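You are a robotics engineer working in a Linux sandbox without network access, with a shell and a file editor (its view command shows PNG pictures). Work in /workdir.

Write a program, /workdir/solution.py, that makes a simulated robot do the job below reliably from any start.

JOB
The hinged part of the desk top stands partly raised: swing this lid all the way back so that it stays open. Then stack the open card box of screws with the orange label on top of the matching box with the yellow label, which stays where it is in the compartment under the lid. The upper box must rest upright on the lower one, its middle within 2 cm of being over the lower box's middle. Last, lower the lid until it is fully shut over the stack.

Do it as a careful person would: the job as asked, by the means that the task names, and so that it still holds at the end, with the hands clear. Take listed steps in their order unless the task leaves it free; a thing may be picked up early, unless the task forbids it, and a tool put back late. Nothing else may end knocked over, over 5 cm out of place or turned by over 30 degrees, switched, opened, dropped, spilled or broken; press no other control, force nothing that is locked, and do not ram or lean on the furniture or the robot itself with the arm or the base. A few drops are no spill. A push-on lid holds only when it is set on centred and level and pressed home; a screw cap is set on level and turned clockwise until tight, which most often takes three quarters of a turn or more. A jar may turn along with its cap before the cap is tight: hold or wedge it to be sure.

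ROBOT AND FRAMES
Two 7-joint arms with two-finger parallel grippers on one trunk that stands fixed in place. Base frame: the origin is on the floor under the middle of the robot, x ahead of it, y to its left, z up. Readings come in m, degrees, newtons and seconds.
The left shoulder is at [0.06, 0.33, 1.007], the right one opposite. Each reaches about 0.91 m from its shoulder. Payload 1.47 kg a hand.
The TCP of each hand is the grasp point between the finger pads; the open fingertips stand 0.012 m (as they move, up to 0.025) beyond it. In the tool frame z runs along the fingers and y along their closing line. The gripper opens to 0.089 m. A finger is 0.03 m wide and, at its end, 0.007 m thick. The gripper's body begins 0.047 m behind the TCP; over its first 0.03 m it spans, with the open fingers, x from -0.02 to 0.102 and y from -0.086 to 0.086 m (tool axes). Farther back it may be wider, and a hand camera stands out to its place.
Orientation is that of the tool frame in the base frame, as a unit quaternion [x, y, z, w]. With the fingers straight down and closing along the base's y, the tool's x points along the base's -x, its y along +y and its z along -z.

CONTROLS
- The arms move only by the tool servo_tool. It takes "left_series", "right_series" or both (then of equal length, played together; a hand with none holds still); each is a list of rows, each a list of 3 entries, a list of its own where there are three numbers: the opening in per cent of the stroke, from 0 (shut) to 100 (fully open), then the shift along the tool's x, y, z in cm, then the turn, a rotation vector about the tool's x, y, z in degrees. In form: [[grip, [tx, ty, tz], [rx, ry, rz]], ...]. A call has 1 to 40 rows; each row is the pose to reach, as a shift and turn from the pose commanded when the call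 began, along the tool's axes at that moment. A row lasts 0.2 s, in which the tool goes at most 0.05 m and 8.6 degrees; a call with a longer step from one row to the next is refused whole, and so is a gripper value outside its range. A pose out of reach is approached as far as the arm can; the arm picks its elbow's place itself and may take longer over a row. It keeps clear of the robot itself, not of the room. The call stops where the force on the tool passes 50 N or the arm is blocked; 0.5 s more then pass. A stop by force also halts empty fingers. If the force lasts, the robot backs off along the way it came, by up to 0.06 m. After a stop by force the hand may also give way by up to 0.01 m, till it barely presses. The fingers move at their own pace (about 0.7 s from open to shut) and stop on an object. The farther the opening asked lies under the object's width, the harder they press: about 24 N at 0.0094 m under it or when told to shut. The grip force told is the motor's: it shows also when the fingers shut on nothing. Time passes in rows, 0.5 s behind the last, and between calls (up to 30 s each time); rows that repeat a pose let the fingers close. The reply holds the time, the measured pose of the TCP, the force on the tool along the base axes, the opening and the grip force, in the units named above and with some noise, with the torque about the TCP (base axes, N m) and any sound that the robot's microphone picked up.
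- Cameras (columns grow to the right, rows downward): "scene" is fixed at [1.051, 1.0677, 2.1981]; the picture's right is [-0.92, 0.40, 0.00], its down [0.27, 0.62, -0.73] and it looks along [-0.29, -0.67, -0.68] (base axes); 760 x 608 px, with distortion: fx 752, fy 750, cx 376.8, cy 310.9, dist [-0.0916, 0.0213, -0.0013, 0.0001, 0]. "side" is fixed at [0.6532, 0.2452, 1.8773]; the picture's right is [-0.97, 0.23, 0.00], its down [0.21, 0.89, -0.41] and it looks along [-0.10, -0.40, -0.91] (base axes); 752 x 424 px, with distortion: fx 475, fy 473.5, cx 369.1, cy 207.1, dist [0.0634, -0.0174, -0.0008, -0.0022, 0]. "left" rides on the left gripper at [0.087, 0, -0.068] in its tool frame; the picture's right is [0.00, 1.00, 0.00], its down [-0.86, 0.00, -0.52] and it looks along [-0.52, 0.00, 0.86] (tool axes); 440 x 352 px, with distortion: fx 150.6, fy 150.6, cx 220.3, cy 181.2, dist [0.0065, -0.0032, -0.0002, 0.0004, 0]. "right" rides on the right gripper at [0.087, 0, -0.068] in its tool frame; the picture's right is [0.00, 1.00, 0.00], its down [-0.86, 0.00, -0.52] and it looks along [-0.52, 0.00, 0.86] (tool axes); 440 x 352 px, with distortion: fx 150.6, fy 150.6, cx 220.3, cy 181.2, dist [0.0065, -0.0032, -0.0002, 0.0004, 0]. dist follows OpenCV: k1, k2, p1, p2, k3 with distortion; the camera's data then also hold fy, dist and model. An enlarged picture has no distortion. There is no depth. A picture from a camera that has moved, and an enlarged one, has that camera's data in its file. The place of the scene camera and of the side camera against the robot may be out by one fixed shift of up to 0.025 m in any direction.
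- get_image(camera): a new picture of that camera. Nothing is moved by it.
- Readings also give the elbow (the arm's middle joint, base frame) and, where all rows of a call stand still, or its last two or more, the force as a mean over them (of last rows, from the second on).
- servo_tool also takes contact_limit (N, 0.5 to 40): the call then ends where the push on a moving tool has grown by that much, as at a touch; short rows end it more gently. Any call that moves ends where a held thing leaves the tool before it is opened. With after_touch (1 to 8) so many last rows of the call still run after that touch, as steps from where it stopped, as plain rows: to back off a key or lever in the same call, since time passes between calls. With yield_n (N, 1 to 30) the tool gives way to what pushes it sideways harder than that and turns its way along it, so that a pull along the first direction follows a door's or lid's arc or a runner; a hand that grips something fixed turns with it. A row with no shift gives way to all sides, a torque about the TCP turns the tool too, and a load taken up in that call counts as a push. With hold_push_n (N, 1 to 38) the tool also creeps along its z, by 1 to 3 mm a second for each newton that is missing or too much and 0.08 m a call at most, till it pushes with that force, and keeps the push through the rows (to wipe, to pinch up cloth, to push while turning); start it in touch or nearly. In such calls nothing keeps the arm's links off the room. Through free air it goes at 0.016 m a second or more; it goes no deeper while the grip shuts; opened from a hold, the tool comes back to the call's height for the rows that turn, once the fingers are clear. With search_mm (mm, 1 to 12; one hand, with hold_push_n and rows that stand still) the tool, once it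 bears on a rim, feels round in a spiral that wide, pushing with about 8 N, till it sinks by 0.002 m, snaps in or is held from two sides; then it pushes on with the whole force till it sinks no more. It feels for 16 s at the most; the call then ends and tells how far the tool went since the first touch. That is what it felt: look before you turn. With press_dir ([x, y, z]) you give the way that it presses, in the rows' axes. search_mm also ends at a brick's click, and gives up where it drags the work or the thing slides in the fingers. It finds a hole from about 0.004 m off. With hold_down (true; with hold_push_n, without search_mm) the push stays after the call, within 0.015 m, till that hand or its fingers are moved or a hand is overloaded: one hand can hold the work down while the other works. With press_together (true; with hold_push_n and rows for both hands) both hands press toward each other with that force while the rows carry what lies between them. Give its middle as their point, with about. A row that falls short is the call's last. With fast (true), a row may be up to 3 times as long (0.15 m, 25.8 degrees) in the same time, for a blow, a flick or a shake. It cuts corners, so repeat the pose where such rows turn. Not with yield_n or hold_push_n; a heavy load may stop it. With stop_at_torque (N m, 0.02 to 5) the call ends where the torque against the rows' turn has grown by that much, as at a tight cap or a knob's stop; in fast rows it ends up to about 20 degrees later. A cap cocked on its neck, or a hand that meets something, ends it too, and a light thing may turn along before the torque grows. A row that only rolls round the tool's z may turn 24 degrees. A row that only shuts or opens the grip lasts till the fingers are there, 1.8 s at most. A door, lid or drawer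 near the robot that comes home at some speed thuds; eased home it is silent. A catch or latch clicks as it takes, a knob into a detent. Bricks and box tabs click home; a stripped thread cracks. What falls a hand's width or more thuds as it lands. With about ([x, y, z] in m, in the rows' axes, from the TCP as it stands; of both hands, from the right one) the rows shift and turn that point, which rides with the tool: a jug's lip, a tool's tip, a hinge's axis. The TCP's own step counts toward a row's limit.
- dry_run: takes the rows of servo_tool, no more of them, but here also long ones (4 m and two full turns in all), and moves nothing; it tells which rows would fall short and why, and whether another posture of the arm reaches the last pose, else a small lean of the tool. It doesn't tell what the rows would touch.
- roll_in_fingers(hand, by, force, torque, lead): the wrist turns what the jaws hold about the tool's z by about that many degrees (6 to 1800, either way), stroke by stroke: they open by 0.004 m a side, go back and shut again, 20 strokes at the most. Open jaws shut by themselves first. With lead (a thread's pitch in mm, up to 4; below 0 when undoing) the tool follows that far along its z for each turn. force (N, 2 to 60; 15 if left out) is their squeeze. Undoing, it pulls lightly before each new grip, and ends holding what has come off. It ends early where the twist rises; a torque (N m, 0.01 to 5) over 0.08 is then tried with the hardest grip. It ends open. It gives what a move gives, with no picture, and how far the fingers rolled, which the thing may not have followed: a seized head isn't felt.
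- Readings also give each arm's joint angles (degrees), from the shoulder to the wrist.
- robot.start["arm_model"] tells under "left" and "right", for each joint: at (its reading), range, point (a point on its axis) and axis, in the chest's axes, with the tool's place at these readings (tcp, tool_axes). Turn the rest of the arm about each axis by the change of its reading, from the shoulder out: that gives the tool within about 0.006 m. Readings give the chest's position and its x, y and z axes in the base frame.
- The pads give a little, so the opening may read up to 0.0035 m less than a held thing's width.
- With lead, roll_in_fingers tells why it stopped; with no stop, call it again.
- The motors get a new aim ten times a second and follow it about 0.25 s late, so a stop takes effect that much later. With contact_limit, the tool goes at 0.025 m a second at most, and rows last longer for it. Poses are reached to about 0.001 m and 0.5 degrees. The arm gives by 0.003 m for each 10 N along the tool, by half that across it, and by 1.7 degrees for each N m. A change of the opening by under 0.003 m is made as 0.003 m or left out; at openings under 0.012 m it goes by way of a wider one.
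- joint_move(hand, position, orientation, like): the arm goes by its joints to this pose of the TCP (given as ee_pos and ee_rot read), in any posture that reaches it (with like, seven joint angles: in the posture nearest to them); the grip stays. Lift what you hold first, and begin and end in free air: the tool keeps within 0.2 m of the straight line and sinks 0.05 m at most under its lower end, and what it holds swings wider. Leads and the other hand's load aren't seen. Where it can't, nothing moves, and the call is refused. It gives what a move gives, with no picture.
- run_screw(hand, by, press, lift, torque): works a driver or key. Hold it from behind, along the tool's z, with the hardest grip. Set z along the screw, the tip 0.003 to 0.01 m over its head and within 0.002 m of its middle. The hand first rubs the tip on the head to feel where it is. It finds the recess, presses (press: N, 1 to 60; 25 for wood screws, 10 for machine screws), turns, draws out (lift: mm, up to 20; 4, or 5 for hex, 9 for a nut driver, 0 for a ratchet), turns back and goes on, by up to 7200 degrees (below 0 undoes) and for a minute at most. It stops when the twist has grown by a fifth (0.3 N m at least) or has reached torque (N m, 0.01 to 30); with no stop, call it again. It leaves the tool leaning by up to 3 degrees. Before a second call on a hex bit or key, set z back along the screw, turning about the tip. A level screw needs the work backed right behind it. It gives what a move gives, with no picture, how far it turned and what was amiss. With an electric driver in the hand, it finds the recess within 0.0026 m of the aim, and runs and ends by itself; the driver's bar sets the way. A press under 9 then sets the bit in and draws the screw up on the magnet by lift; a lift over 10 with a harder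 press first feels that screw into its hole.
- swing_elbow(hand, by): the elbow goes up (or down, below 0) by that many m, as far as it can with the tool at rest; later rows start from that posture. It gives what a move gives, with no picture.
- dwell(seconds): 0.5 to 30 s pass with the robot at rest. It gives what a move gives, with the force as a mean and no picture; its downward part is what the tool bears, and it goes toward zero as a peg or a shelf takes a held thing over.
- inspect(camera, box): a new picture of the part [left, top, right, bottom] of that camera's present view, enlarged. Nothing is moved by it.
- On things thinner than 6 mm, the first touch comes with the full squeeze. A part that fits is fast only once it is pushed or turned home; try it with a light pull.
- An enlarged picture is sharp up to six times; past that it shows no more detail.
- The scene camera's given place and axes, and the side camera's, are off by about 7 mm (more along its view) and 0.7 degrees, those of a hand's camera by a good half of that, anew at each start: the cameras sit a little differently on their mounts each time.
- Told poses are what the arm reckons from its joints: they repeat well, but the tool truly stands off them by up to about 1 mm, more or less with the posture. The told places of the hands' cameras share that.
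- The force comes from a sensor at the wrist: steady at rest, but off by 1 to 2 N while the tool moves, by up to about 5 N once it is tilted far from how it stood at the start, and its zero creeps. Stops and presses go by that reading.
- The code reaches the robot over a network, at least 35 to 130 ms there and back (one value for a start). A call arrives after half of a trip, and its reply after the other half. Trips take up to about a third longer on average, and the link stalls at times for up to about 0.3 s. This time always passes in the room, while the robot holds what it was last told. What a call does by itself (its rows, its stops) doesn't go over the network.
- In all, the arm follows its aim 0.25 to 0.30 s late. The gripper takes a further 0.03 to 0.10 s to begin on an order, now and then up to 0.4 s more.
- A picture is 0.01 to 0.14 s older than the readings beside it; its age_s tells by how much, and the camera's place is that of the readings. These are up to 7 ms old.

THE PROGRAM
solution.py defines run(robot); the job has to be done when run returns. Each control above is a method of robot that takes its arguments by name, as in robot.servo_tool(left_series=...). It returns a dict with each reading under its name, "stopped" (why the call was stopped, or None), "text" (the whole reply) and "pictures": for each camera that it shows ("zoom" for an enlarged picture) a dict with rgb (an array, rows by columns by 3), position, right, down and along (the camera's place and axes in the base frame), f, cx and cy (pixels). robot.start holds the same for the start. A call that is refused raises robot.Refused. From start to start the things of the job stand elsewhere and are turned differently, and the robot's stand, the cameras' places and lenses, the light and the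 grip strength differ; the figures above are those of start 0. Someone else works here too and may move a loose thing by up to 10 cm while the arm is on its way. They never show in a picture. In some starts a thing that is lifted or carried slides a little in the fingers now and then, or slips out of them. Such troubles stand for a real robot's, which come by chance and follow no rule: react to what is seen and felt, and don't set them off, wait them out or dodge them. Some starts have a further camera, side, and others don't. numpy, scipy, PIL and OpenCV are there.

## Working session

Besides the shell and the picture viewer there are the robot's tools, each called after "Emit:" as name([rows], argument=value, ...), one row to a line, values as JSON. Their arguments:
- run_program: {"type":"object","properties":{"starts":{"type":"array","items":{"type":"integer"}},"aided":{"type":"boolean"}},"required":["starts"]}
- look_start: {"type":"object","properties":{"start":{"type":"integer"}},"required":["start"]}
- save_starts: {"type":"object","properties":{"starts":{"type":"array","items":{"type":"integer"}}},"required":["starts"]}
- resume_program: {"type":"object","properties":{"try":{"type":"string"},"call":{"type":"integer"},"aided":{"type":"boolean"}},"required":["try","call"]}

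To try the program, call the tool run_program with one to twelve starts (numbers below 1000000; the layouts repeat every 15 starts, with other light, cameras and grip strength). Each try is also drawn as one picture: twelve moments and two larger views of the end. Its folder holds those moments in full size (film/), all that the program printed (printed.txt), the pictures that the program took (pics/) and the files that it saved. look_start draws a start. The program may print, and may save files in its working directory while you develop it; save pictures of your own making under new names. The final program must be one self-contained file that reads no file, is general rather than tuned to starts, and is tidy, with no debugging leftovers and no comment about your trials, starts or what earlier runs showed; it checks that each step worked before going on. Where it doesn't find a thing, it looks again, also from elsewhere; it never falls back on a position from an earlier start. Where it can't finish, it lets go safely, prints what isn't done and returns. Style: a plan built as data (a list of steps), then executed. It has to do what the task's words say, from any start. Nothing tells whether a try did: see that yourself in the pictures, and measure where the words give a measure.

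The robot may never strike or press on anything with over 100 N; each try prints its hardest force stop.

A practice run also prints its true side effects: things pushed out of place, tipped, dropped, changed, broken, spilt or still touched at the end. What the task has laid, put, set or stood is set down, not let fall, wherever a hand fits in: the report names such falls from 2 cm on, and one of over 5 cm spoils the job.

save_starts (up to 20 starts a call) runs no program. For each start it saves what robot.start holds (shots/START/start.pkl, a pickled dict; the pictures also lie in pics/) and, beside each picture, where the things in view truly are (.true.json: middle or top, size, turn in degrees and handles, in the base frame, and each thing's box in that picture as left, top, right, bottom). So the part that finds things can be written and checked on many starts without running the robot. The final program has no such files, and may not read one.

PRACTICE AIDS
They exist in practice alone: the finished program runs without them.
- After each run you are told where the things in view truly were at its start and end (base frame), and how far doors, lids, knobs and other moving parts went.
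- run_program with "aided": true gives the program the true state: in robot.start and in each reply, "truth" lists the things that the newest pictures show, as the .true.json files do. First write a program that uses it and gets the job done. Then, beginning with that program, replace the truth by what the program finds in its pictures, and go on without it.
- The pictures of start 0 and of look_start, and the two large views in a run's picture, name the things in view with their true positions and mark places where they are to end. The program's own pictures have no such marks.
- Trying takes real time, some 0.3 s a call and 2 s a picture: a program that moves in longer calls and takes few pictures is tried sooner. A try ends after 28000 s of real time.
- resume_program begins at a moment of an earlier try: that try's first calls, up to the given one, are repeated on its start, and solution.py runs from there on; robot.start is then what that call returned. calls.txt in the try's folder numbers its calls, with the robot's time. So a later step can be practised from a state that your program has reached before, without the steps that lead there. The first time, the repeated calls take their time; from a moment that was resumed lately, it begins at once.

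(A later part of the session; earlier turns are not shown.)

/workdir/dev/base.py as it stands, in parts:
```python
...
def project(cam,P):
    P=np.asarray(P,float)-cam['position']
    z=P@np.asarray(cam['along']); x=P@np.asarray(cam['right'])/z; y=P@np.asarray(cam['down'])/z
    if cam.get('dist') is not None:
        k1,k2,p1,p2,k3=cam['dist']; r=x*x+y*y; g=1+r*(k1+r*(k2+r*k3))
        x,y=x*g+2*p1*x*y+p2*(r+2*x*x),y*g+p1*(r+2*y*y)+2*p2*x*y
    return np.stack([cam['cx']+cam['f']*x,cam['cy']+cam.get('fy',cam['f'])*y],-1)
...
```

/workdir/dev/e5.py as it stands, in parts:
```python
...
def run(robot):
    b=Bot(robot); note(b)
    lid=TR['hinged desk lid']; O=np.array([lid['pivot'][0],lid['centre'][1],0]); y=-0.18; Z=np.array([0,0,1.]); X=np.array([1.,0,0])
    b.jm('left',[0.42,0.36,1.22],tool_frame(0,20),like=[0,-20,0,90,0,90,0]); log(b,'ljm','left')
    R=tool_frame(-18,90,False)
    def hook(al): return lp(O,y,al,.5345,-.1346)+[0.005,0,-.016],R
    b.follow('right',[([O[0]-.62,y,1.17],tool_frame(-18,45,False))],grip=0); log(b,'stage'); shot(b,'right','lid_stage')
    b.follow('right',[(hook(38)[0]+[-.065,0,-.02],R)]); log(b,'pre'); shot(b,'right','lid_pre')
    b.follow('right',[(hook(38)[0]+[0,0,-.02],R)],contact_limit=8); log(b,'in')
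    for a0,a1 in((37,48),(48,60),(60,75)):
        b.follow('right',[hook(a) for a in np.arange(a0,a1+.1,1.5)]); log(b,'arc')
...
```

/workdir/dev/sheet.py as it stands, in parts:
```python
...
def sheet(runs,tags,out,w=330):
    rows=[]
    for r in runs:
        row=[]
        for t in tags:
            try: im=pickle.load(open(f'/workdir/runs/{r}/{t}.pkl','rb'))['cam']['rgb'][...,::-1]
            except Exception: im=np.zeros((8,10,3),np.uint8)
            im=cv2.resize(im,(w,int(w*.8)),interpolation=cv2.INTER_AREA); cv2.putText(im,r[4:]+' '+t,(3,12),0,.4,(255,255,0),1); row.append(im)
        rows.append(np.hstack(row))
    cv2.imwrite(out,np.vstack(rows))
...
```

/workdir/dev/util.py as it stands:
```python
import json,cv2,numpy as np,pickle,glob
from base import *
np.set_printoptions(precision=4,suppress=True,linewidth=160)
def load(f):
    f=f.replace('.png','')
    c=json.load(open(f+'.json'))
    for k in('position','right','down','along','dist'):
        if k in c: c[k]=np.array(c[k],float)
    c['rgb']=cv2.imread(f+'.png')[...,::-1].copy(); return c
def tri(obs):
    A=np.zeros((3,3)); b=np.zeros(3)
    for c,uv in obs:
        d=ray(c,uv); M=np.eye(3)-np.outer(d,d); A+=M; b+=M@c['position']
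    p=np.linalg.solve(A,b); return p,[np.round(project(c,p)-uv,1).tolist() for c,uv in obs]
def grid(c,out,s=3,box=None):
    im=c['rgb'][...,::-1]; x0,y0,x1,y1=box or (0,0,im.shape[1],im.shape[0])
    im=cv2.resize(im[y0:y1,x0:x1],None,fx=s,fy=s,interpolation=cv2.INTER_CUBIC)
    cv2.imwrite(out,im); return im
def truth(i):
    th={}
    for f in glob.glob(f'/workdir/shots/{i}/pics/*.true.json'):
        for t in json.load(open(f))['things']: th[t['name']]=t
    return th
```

View /tmp/b.png

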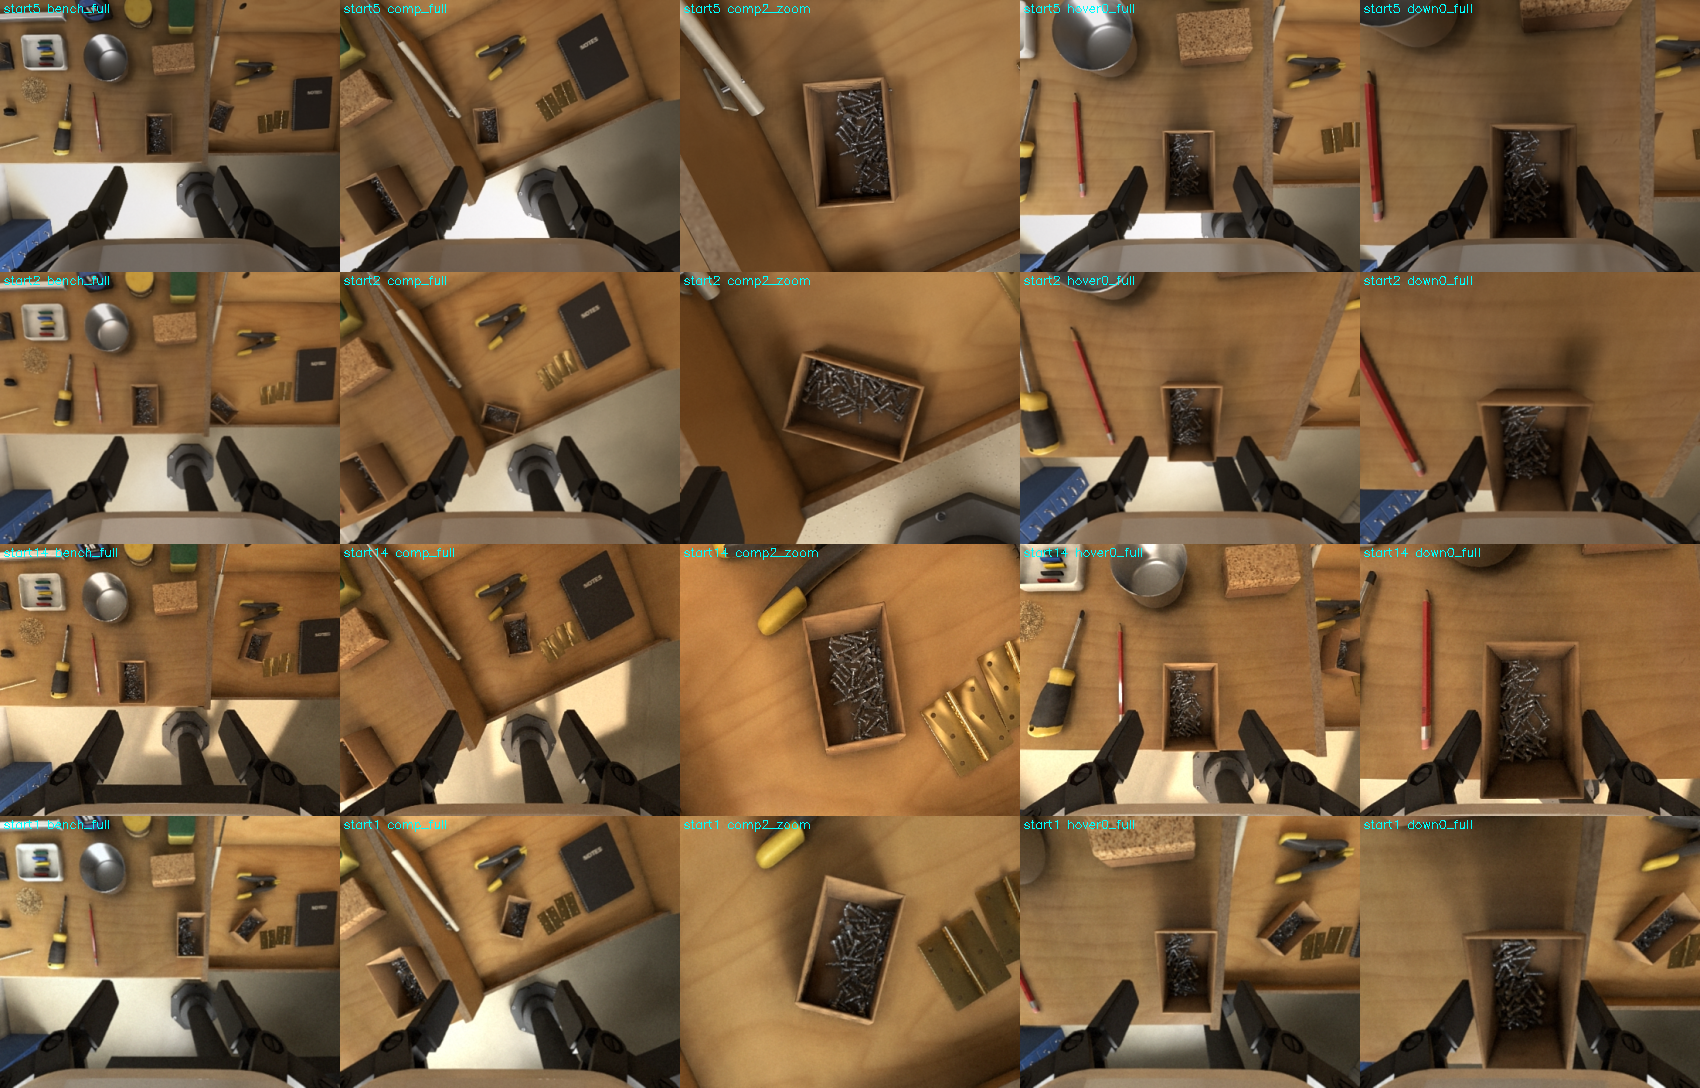

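View /tmp/a.png

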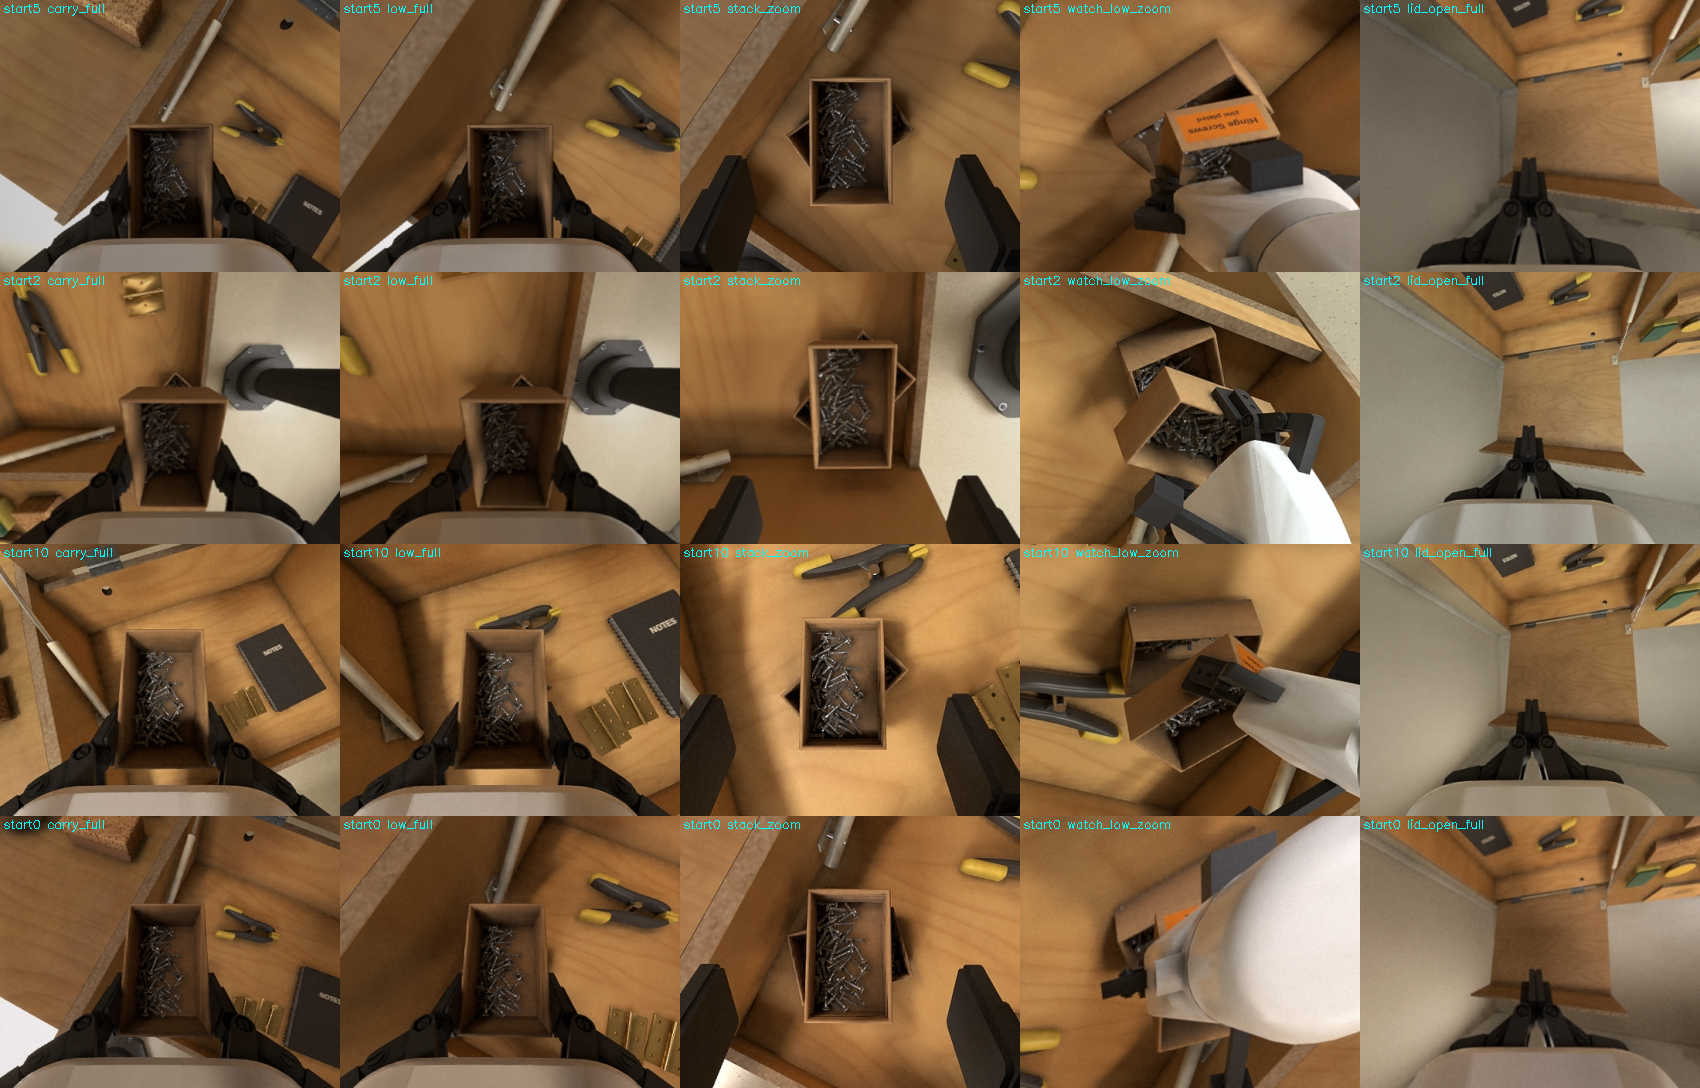

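```bash
cd /workdir; cat > /tmp/t.py <<'E'
import sys; sys.path.insert(0,'/workdir/dev')
from util import *
runs=sorted(glob.glob('/workdir/runs/007_start*'))
def ortho(tags,z,xr,yr,res=0.0005):
    acc=0;n=0
    for r in runs:
        for t in tags:
            d=pickle.load(open(f'{r}/{t}.pkl','rb')); c=d['cam']; lid=d['truth']['hinged desk lid']
            y,x=np.meshgrid(np.arange(yr[1],yr[0],-res),np.arange(xr[1],xr[0],-res))
            P=np.stack([x+lid['pivot'][0],y+lid['centre'][1],0*x+z],-1); uv=project(c,P).astype(np.float32)
            acc=acc+cv2.remap(c['rgb'][...,::-1].astype(np.float32),uv[...,0],uv[...,1],cv2.INTER_LINEAR); n+=1
    im=np.clip(acc/n*1.3,0,255).astype(np.uint8)
    for v in np.arange(-.56,-.44,.02): k=int((xr[1]-v)/res); cv2.line(im,(0,k),(30,k),(255,255,0),1); cv2.line(im,(im.shape[1]-30,k),(im.shape[1],k),(255,255,0),1); cv2.putText(im,'%.2f'%v,(30,k+4),0,.4,(255,255,0))
    for v in np.arange(.24,.40,.02): k=int((yr[1]-v)/res); cv2.line(im,(k,0),(k,30),(255,255,0),1); cv2.putText(im,'%.2f'%v,(k-14,42),0,.35,(255,255,0))
    cv2.putText(im,'%s z=%.3f'%(tags[0],z),(60,im.shape[0]-5),0,.4,(0,255,255))
    return im
rows=[np.hstack([ortho([t],z,(-.57,-.42),(.20,.40)) for t in('bench_full','comp_full','park_full','lid_stage_full')]) for z in(.752,.645)]
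cv2.imwrite('/tmp/a.png',np.vstack(rows))
E
python3 /tmp/t.py
```

```text
(no output)
```

View /tmp/a.png

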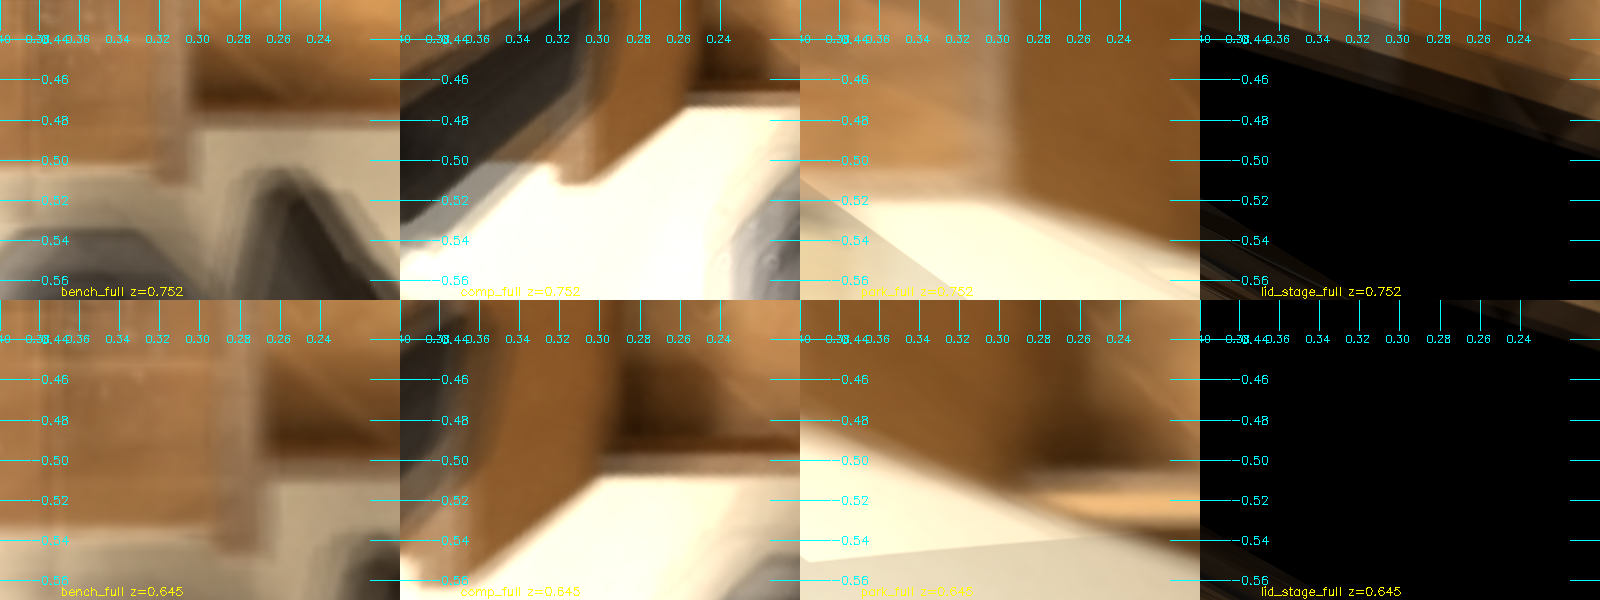

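Emit:
save_starts(starts=[15,16,17,18,19,20,21,22,23,24,25,26,27,28,29,30,31,32,33,34])

```text
shots/15: start.pkl, pics/000_scene.true.json, pics/000_right.true.json, pics/000_left.true.json, pics/000_side.true.json
shots/16: start.pkl, pics/000_scene.true.json, pics/000_right.true.json, pics/000_left.true.json, pics/000_side.true.json
shots/17: start.pkl, pics/000_scene.true.json, pics/000_right.true.json, pics/000_left.true.json, pics/000_side.true.json
shots/18: start.pkl, pics/000_scene.true.json, pics/000_right.true.json, pics/000_left.true.json, pics/000_side.true.json
shots/19: start.pkl, pics/000_scene.true.json, pics/000_right.true.json, pics/000_left.true.json, pics/000_side.true.json
shots/20: start.pkl, pics/000_scene.true.json, pics/000_right.true.json, pics/000_left.true.json, pics/000_side.true.json
shots/21: start.pkl, pics/000_scene.true.json, pics/000_right.true.json, pics/000_left.true.json, pics/000_side.true.json
shots/22: start.pkl, pics/000_scene.true.json, pics/000_right.true.json, pics/000_left.true.json, pics/000_side.true.json
shots/23: start.pkl, pics/000_scene.true.json, pics/000_right.true.json, pics/000_left.true.json, pics/000_side.true.json
shots/24: start.pkl, pics/000_scene.true.json, pics/000_right.true.json, pics/000_left.true.json, pics/000_side.true.json
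shots/25: start.pkl, pics/000_scene.true.json, pics/000_right.true.json, pics/000_left.true.json, pics/000_side.true.json
shots/26: start.pkl, pics/000_scene.true.json, pics/000_right.true.json, pics/000_left.true.json, pics/000_side.true.json
shots/27: start.pkl, pics/000_scene.true.json, pics/000_right.true.json, pics/000_left.true.json, pics/000_side.true.json
shots/28: start.pkl, pics/000_scene.true.json, pics/000_right.true.json, pics/000_left.true.json, pics/000_side.true.json
shots/29: start.pkl, pics/000_scene.true.json, pics/000_right.true.json, pics/000_left.true.json, pics/000_side.true.json
shots/30: start.pkl, pics/000_scene.true.json, pics/000_right.true.json, pics/000_left.true.json, pics/000_side.true.json
shots/31: start.pkl, pics/000_scene.true.json, pics/000_right.true.json, pics/000_left.true.json, pics/000_side.true.json
shots/32: start.pkl, pics/000_scene.true.json, pics/000_right.true.json, pics/000_left.true.json, pics/000_side.true.json
shots/33: start.pkl, pics/000_scene.true.json, pics/000_right.true.json, pics/000_left.true.json, pics/000_side.true.json
shots/34: start.pkl, pics/000_scene.true.json, pics/000_right.true.json, pics/000_left.true.json, pics/000_side.true.json
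```

```bash
cd /workdir; ls; ls dev; cat dev/base.py; cat dev/common.py
```

```text
dev
pics
runs
shots
show.py
solution.py
start0
base.py
common.py
e1.py
e2.py
e3.py
e4.py
e5.py
mont.py
plan0.py
sheet.py
util.py
wire.py
import numpy as np, cv2, time
from scipy.spatial.transform import Rotation as Rot, Slerp

def unit(v):
    v=np.asarray(v,float); return v/np.linalg.norm(v)
def tool_frame(yaw, pitch, flip=True):
    """z leans by pitch (deg) from straight down toward heading yaw; flip: camera on the far/top side"""
    a,p=np.radians([yaw,pitch])
    h=np.array([np.cos(a),np.sin(a),0]); up=np.array([0,0,1.])
    z=h*np.sin(p)-up*np.cos(p)
    x=h*np.cos(p)+up*np.sin(p)
    if not flip: x=-x
    return np.column_stack([x,np.cross(z,x),z])

class Arm:
    def __init__(s, start, hand):
        m=start['arm_model'][hand]
        s.at=np.radians(m['at']); s.lim=np.radians(m['range'])
        C=np.array(start['chest axes']).T; o=np.array(start['chest position'])
        s.pt=np.array(m['point'])@C.T+o
        s.ax=np.array(m['axis'])@C.T; s.ax/=np.linalg.norm(s.ax,axis=1)[:,None]
        s.tcp=C@np.array(m['tcp'])+o
        s.R0=Rot.from_matrix(C@np.array(m['tool_axes']).T).as_matrix()
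        s.K=[np.array([[0,-a[2],a[1]],[a[2],0,-a[0]],[-a[1],a[0],0]]) for a in s.ax]
        s.K2=[k@k for k in s.K]
    def fk(s,q):
        R=np.eye(3); t=np.zeros(3); P=np.empty((7,3)); A=np.empty((7,3))
        d=q-s.at; sn=np.sin(d); cs=1-np.cos(d)
        for i in range(7):
            P[i]=R@s.pt[i]+t; A[i]=R@s.ax[i]
            R=R@(np.eye(3)+sn[i]*s.K[i]+cs[i]*s.K2[i]); t=P[i]-R@s.pt[i]
        return R@s.tcp+t, R@s.R0, P, A
    def ik(s,p,R,q0,iters=100):
        q=np.array(q0,float)
        for _ in range(iters):
            t,Rc,P,A=s.fk(q)
            e=np.r_[p-t,0.3*cv2.Rodrigues(R@Rc.T)[0].ravel()]
            if np.linalg.norm(e)<3e-4: return q,True
            J=np.vstack([np.cross(A,t-P).T,0.3*A.T])
            dq=J.T@np.linalg.solve(J@J.T+2e-4*np.eye(6),e)
            q=np.clip(q+dq*min(1,0.3/np.abs(dq).max()),s.lim[:,0]+.03,s.lim[:,1]-.03)
        return q,False

class Bot:
    def __init__(s,robot):
        s.r=robot; s.st=dict(robot.start); s.grip={h:min(100,s.st[h+'_gripper_width']/0.0888*100) for h in('left','right')}
    def upd(s,rep):
        s.st.update({k:v for k,v in rep.items()}); return rep
    def pose(s,h):
        return np.array(s.st[h+'_ee_pos']),Rot.from_quat(s.st[h+'_ee_rot']).as_matrix()
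    def q(s,h): return np.array(s.st[h+'_joint angles'])
    def follow(s,h,poses,grip=None,step=0.04,turn=7.5,**kw):
        if grip is not None: s.grip[h]=grip
        p,R=s.pose(h); dense=[]
        for p1,R1 in poses:
            p1=np.asarray(p1,float)
            rv=Rot.from_matrix(R.T@R1).as_rotvec()
            n=max(1,int(np.ceil(max(np.linalg.norm(p1-p)/step,np.degrees(np.linalg.norm(rv))/turn))))
            dense+=[(p+(p1-p)*k/n,R@Rot.from_rotvec(rv*k/n).as_matrix()) for k in range(1,n+1)]
            p,R=p1,R1
        while dense:
            part,dense=dense[:38],dense[38:]
            p,R=s.pose(h)
            rows=[[float(s.grip[h]),(100*R.T@(a-p)).tolist(),np.degrees(Rot.from_matrix(R.T@B).as_rotvec()).tolist()] for a,B in part]
            rep=s.upd(s.r.servo_tool(**{h+'_series':rows},**kw))
            if rep['stopped']: break
        return rep
    def jm(s,h,p,R,like=None):
        kw={} if like is None else {'like':[float(x) for x in like]}
        return s.upd(s.r.joint_move(hand=h,position=[float(x) for x in p],orientation=Rot.from_matrix(R).as_quat().tolist(),**kw))
    def pic(s,cam):
        return s.upd(s.r.get_image(camera=cam))['pictures'][cam]
    def zoom(s,cam,box):
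        return s.upd(s.r.inspect(camera=cam,box=[int(b) for b in box]))['pictures']['zoom']

def project(cam,P):
    P=np.asarray(P,float)-cam['position']
    z=P@np.asarray(cam['along']); x=P@np.asarray(cam['right'])/z; y=P@np.asarray(cam['down'])/z
    if cam.get('dist') is not None:
        k1,k2,p1,p2,k3=cam['dist']; r=x*x+y*y; g=1+r*(k1+r*(k2+r*k3))
        x,y=x*g+2*p1*x*y+p2*(r+2*x*x),y*g+p1*(r+2*y*y)+2*p2*x*y
    return np.stack([cam['cx']+cam['f']*x,cam['cy']+cam.get('fy',cam['f'])*y],-1)
def ray(cam,uv):
    K=np.array([[cam['f'],0,cam['cx']],[0,cam.get('fy',cam['f']),cam['cy']],[0,0,1.]])
    d=np.array(cam.get('dist',np.zeros(5)),float)
    x,y=cv2.undistortPoints(np.array([[uv]],float),K,d).ravel()
    return unit(np.asarray(cam['along'])+x*np.asarray(cam['right'])+y*np.asarray(cam['down']))
def block(x,y,z,step=0.01):
    ax=[np.linspace(a,b,max(2,int(np.ceil((b-a)/step))+1)) for a,b in(x,y,z)]
    P=np.stack(np.meshgrid(*ax,indexing='ij'),-1); keep=np.ones(P.shape[:3],bool); keep[1:-1,1:-1,1:-1]=False
    return P[keep]
def hand_points(w):
    phi=np.arcsin((w/2-0.009)/0.055); zj=-0.091+0.055*np.cos(phi); yj=w/2+0.026
    el=phi+np.radians(27.5); E=np.array([0,0.035+0.055*np.sin(el),-0.091+0.055*np.cos(el)])
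    side=[block((-.016,.016),(w/2,w/2+.008),(zj+.02,zj+.061)),block((-.008,.008),(w/2,w/2+.016),(zj+.02,zj+.05)),block((-.013,.013),(w/2,yj+.009),(zj-.008,zj+.02))]
    for a,b in((np.array([0,yj+.009,zj]),E),(E,np.array([0,.055,-.095]))):
        for x in(-.007,.007): side.append(np.linspace(a,b,5)+[x,0,0])
    side=np.vstack(side)
    body=[block((-a,a),(-b,b),(z,z+1e-4),0.015) for z,a,b in((-.047,.02,.056),(-.062,.023,.06),(-.08,.028,.061),(-.1,.032,.06),(-.12,.036,.057),(-.14,.038,.054))]
    return np.vstack([side,side*[1,-1,1],*body,block((-.054,-.03),(-.021,.021),(-.122,-.081),.015),block((.072,.108),(-.02,.02),(-.098,-.06),.015)])
SOL=np.array([[[-.528,.302,0],[.25,.32,.756]],[[-.528,-.32,0],[.25,-.302,.756]],[[-.512,.32,.70],[.25,2,.75]],[[-.535,-.31,.58],[-.51,.31,.645]],[[-.53,-.31,.5],[0,.31,.6]],[[-.29,.272,.6],[0,.31,.72]],[[-.18,.272,.6],[0,.31,.8]],[[-.06,-.31,.5],[.25,.31,1.0]]])
def sdf(P,sol=SOL):
    c=sol.mean(1); h=(sol[:,1]-sol[:,0])/2
    d=np.abs(P[:,None]-c)-h
    return (np.linalg.norm(np.maximum(d,0),axis=2)+np.minimum(d.max(2),0)).min(1)
def balls(A,q):
    t,R,P,X=A.fk(q); z=R[:,2]; W=P[5]; j7=t-0.247*z; f=X[4]*np.sign(X[4]@(W-P[3]))
    caps=[(t-.15*z,j7,.042),(j7,W,.043),(W,W+.07*X[5],.043),(W+.07*X[5],W-.14*f+.02*X[5],.042),(W-.16*f,W-.3*f,.05)]
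    return np.vstack([np.linspace(a,b,5) for a,b,r in caps]),np.repeat([c[2] for c in caps],5)
def reach(A,p,R):
    z=R[:,2]; d=A.pt[1]-(p-.247*z); a=d@z
    return 0.649-np.hypot(a,np.linalg.norm(d-a*z)-.076)
def seed(A,p,sg):
    d=p-A.pt[1]; return np.array([sg*np.arctan2(d[1],d[0]),.9,0,1.2,0,.6,0])
def log(b,tag,h='right'):
    s=b.st; print(tag,s['time'],(s['stopped'] or '')[:75],'p',s[h+'_ee_pos'],'F',s[h+'_wrist_force'],'w',s[h+'_gripper_width'],s[h+'_gripper_force'],'q',np.round(s[h+'_joint angles']).astype(int).tolist(),[l[:150] for l in s['text'].split('\n') if not l.startswith(('left','right','chest','time','stop'))])
TR={}
def note(b):
    for t in b.st.get('truth',[]): TR[t['name']]=t
def shot(b,cam,tag,target=None,half=0.12):
    c=b.pic(cam); note(b); save(tag+'_full',c,b)
    if target is not None:
        u,v=project(c,target); r=c['f']*half/((np.array(target)-c['position'])@c['along'])
        c=b.zoom(cam,[max(0,u-1.25*r),max(0,v-r),min(440,u+1.25*r),min(352,v+r)]); note(b); save(tag+'_zoom',c,b)
def save(tag,c,b):
    import pickle
    pickle.dump(dict(cam=c,truth=dict(TR),st={k:v for k,v in b.st.items() if k not in('pictures','truth')}),open(tag+'.pkl','wb'))
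def lp(O,y,al,u_,v_):
    a=np.radians(al); u=np.array([-np.cos(a),0,np.sin(a)]); v=np.array([np.sin(a),0,np.cos(a)])
    return np.array([O[0],y,0.731])+u_*u+v_*v
def plan(A,O,up,lo):
    HP=hand_points(0.082); res=[]
    y0=(up['yaw']+90+90)%180-90
    for tilt in range(10,50,5):
        for sh in(0,0.015,0.03):
          hz=.010+.018*np.cos(np.radians(tilt))+.015*np.sin(np.radians(tilt))
          def pose(c,z,yaw): return np.array([c[0]-sh*np.cos(np.radians(yaw)),c[1]-sh*np.sin(np.radians(yaw)),z+hz]),tool_frame(yaw,tilt)
          pk=pose(up['centre'],.75,y0); r0=reach(A,*pk)
          for yaw in range(-100,100,5):
            p,R=pose(lo['centre'],.645,yaw); r1=reach(A,p,R)
            if min(r1,r0)<0.003: continue
            dy=abs((yaw-(lo['yaw']+90)+90)%180-90)
            cl=sdf(HP@R.T+p-O).min()
            B=block((-.056,.056),(-.036,.036),(.655,.69),.04)@Rot.from_euler('z',yaw,degrees=True).as_matrix().T+[*lo['centre'][:2],0]
            cb=sdf(B-O).min()
            sc=min(cl/.02,1)*2+min(cb/.02,1)+min(min(r0,r1)/.02,1)*1.5+min(dy/30,1)-sh*15-abs(tilt-15)/100-abs(yaw+20)/300
            res.append([sc,tilt,sh,yaw,dy,cl,cb,r0,r1,pk,p,R])
    res.sort(key=lambda r:-r[0]); out=[]
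    for r in res[:40]:
        q,ok=A.ik(r[-2],r[-1],seed(A,r[-2],-1))
        if not ok: continue
        C,rad=balls(A,q); ca=(sdf(C-O)-rad).min()
        out.append([r[0]+2*min(ca/.025,1),ca,*r[1:]])
    r=max(out,key=lambda r:r[0]); print('plan',np.round(r[:10],3).tolist())
    return r[2],r[3],r[4],r[-3]
def close_lid(b,O,verbose=False):
    y=-0.18; Z=np.array([0,0,1.]); X=np.array([1.,0,0])
    def face(al,s,Rr,gap=0):
        c=lp(O,y,al,.549-s*.242+gap*.97,-.131+s*.97+gap*.242); n=lp(O,y,al,.97,.242)-lp(O,y,al,0,0)
        tips=np.array([[i*.015,j*.006,.024] for i in(-1,1) for j in(-1,1)])@Rr.T
        return c-tips[np.argmin(tips@n)],Rr
    def guide(pose,angles,rate):
        bias=np.array(b.st['right_wrist_force'])
        b.follow('right',[pose(angles[0])],contact_limit=6); log(b,'meet')
        for a0,a1,rt in zip(angles,angles[1:],rate):
            p,Rr=b.pose('right'); off=p-pose(a0)[0]
            rad=unit(lp(O,y,0,0,0)-pose((a0+a1)/2)[0]-.024*Rr[:,2]); rad[1]=0
            path=[(pose(a)[0]+off,pose(a)[1]) for a in np.linspace(a0,a1,int((a0-a1)/rt)+1)[1:]]
            b.follow('right',path,hold_push_n=float(8-bias@rad),press_dir=(Rr.T@rad).tolist()); log(b,'guide%.0f'%a1)
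            F=np.array(b.st['right_wrist_force'])-bias
            if verbose: b.pic('right'); note(b)
            print('   radial %.1f tang %.1f'%(-F@rad,F@np.cross(rad,[0,1,0])),'off',np.round(b.pose('right')[0]-pose(a1)[0],4),TR['hinged desk lid']['now'] if verbose else '')
    def near(al,gap=0): return face(al,.035,tool_frame(-18,np.interp(al,[35,80],[55,80]),False),gap)
    def high(al,gap=0): return face(al,.120,tool_frame(-25,np.interp(al,[0,35],[50,35]),False),gap)
    p,Rr=near(80,.025)
    b.follow('right',[([O[0]-.5,y,1.25],Rr),(p-.08*X,Rr)]); log(b,'behind')
    b.follow('right',[(p,Rr)],contact_limit=8); log(b,'above'); shot(b,'right','above')
    guide(near,[80,69,58,47,35],[1.2]*4)
    b.follow('right',[near(35,.03),high(35,.03)]); log(b,'rise'); shot(b,'right','half'); print('LID',TR['hinged desk lid']['now'])
    guide(high,[35,23,12,3,-1.5],[1.2,1,.6,.25])
    Rp=tool_frame(-25,25,False)
    def top(gap=0): return lp(O,y,0,.475,.019+gap)-Rp@[.015,0,.024],Rp
    b.follow('right',[high(0,.03),high(8,.03),top(.04),top(.012)],step=.02); log(b,'top')
    b.follow('right',[top(-.008)],step=.0015,contact_limit=8); log(b,'shut'); print('dz',b.pose('right')[0][2]-top(0)[0][2])
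    p,Rr=b.pose('right')
    b.follow('right',[(p+.05*Z,Rr),(p+[-.10,0,.3],Rr)]); log(b,'clear'); shot(b,'right','shut'); shot(b,'scene','shut_scene'); shot(b,'left','shut_left'); print('LID',TR['hinged desk lid']['now'])
```

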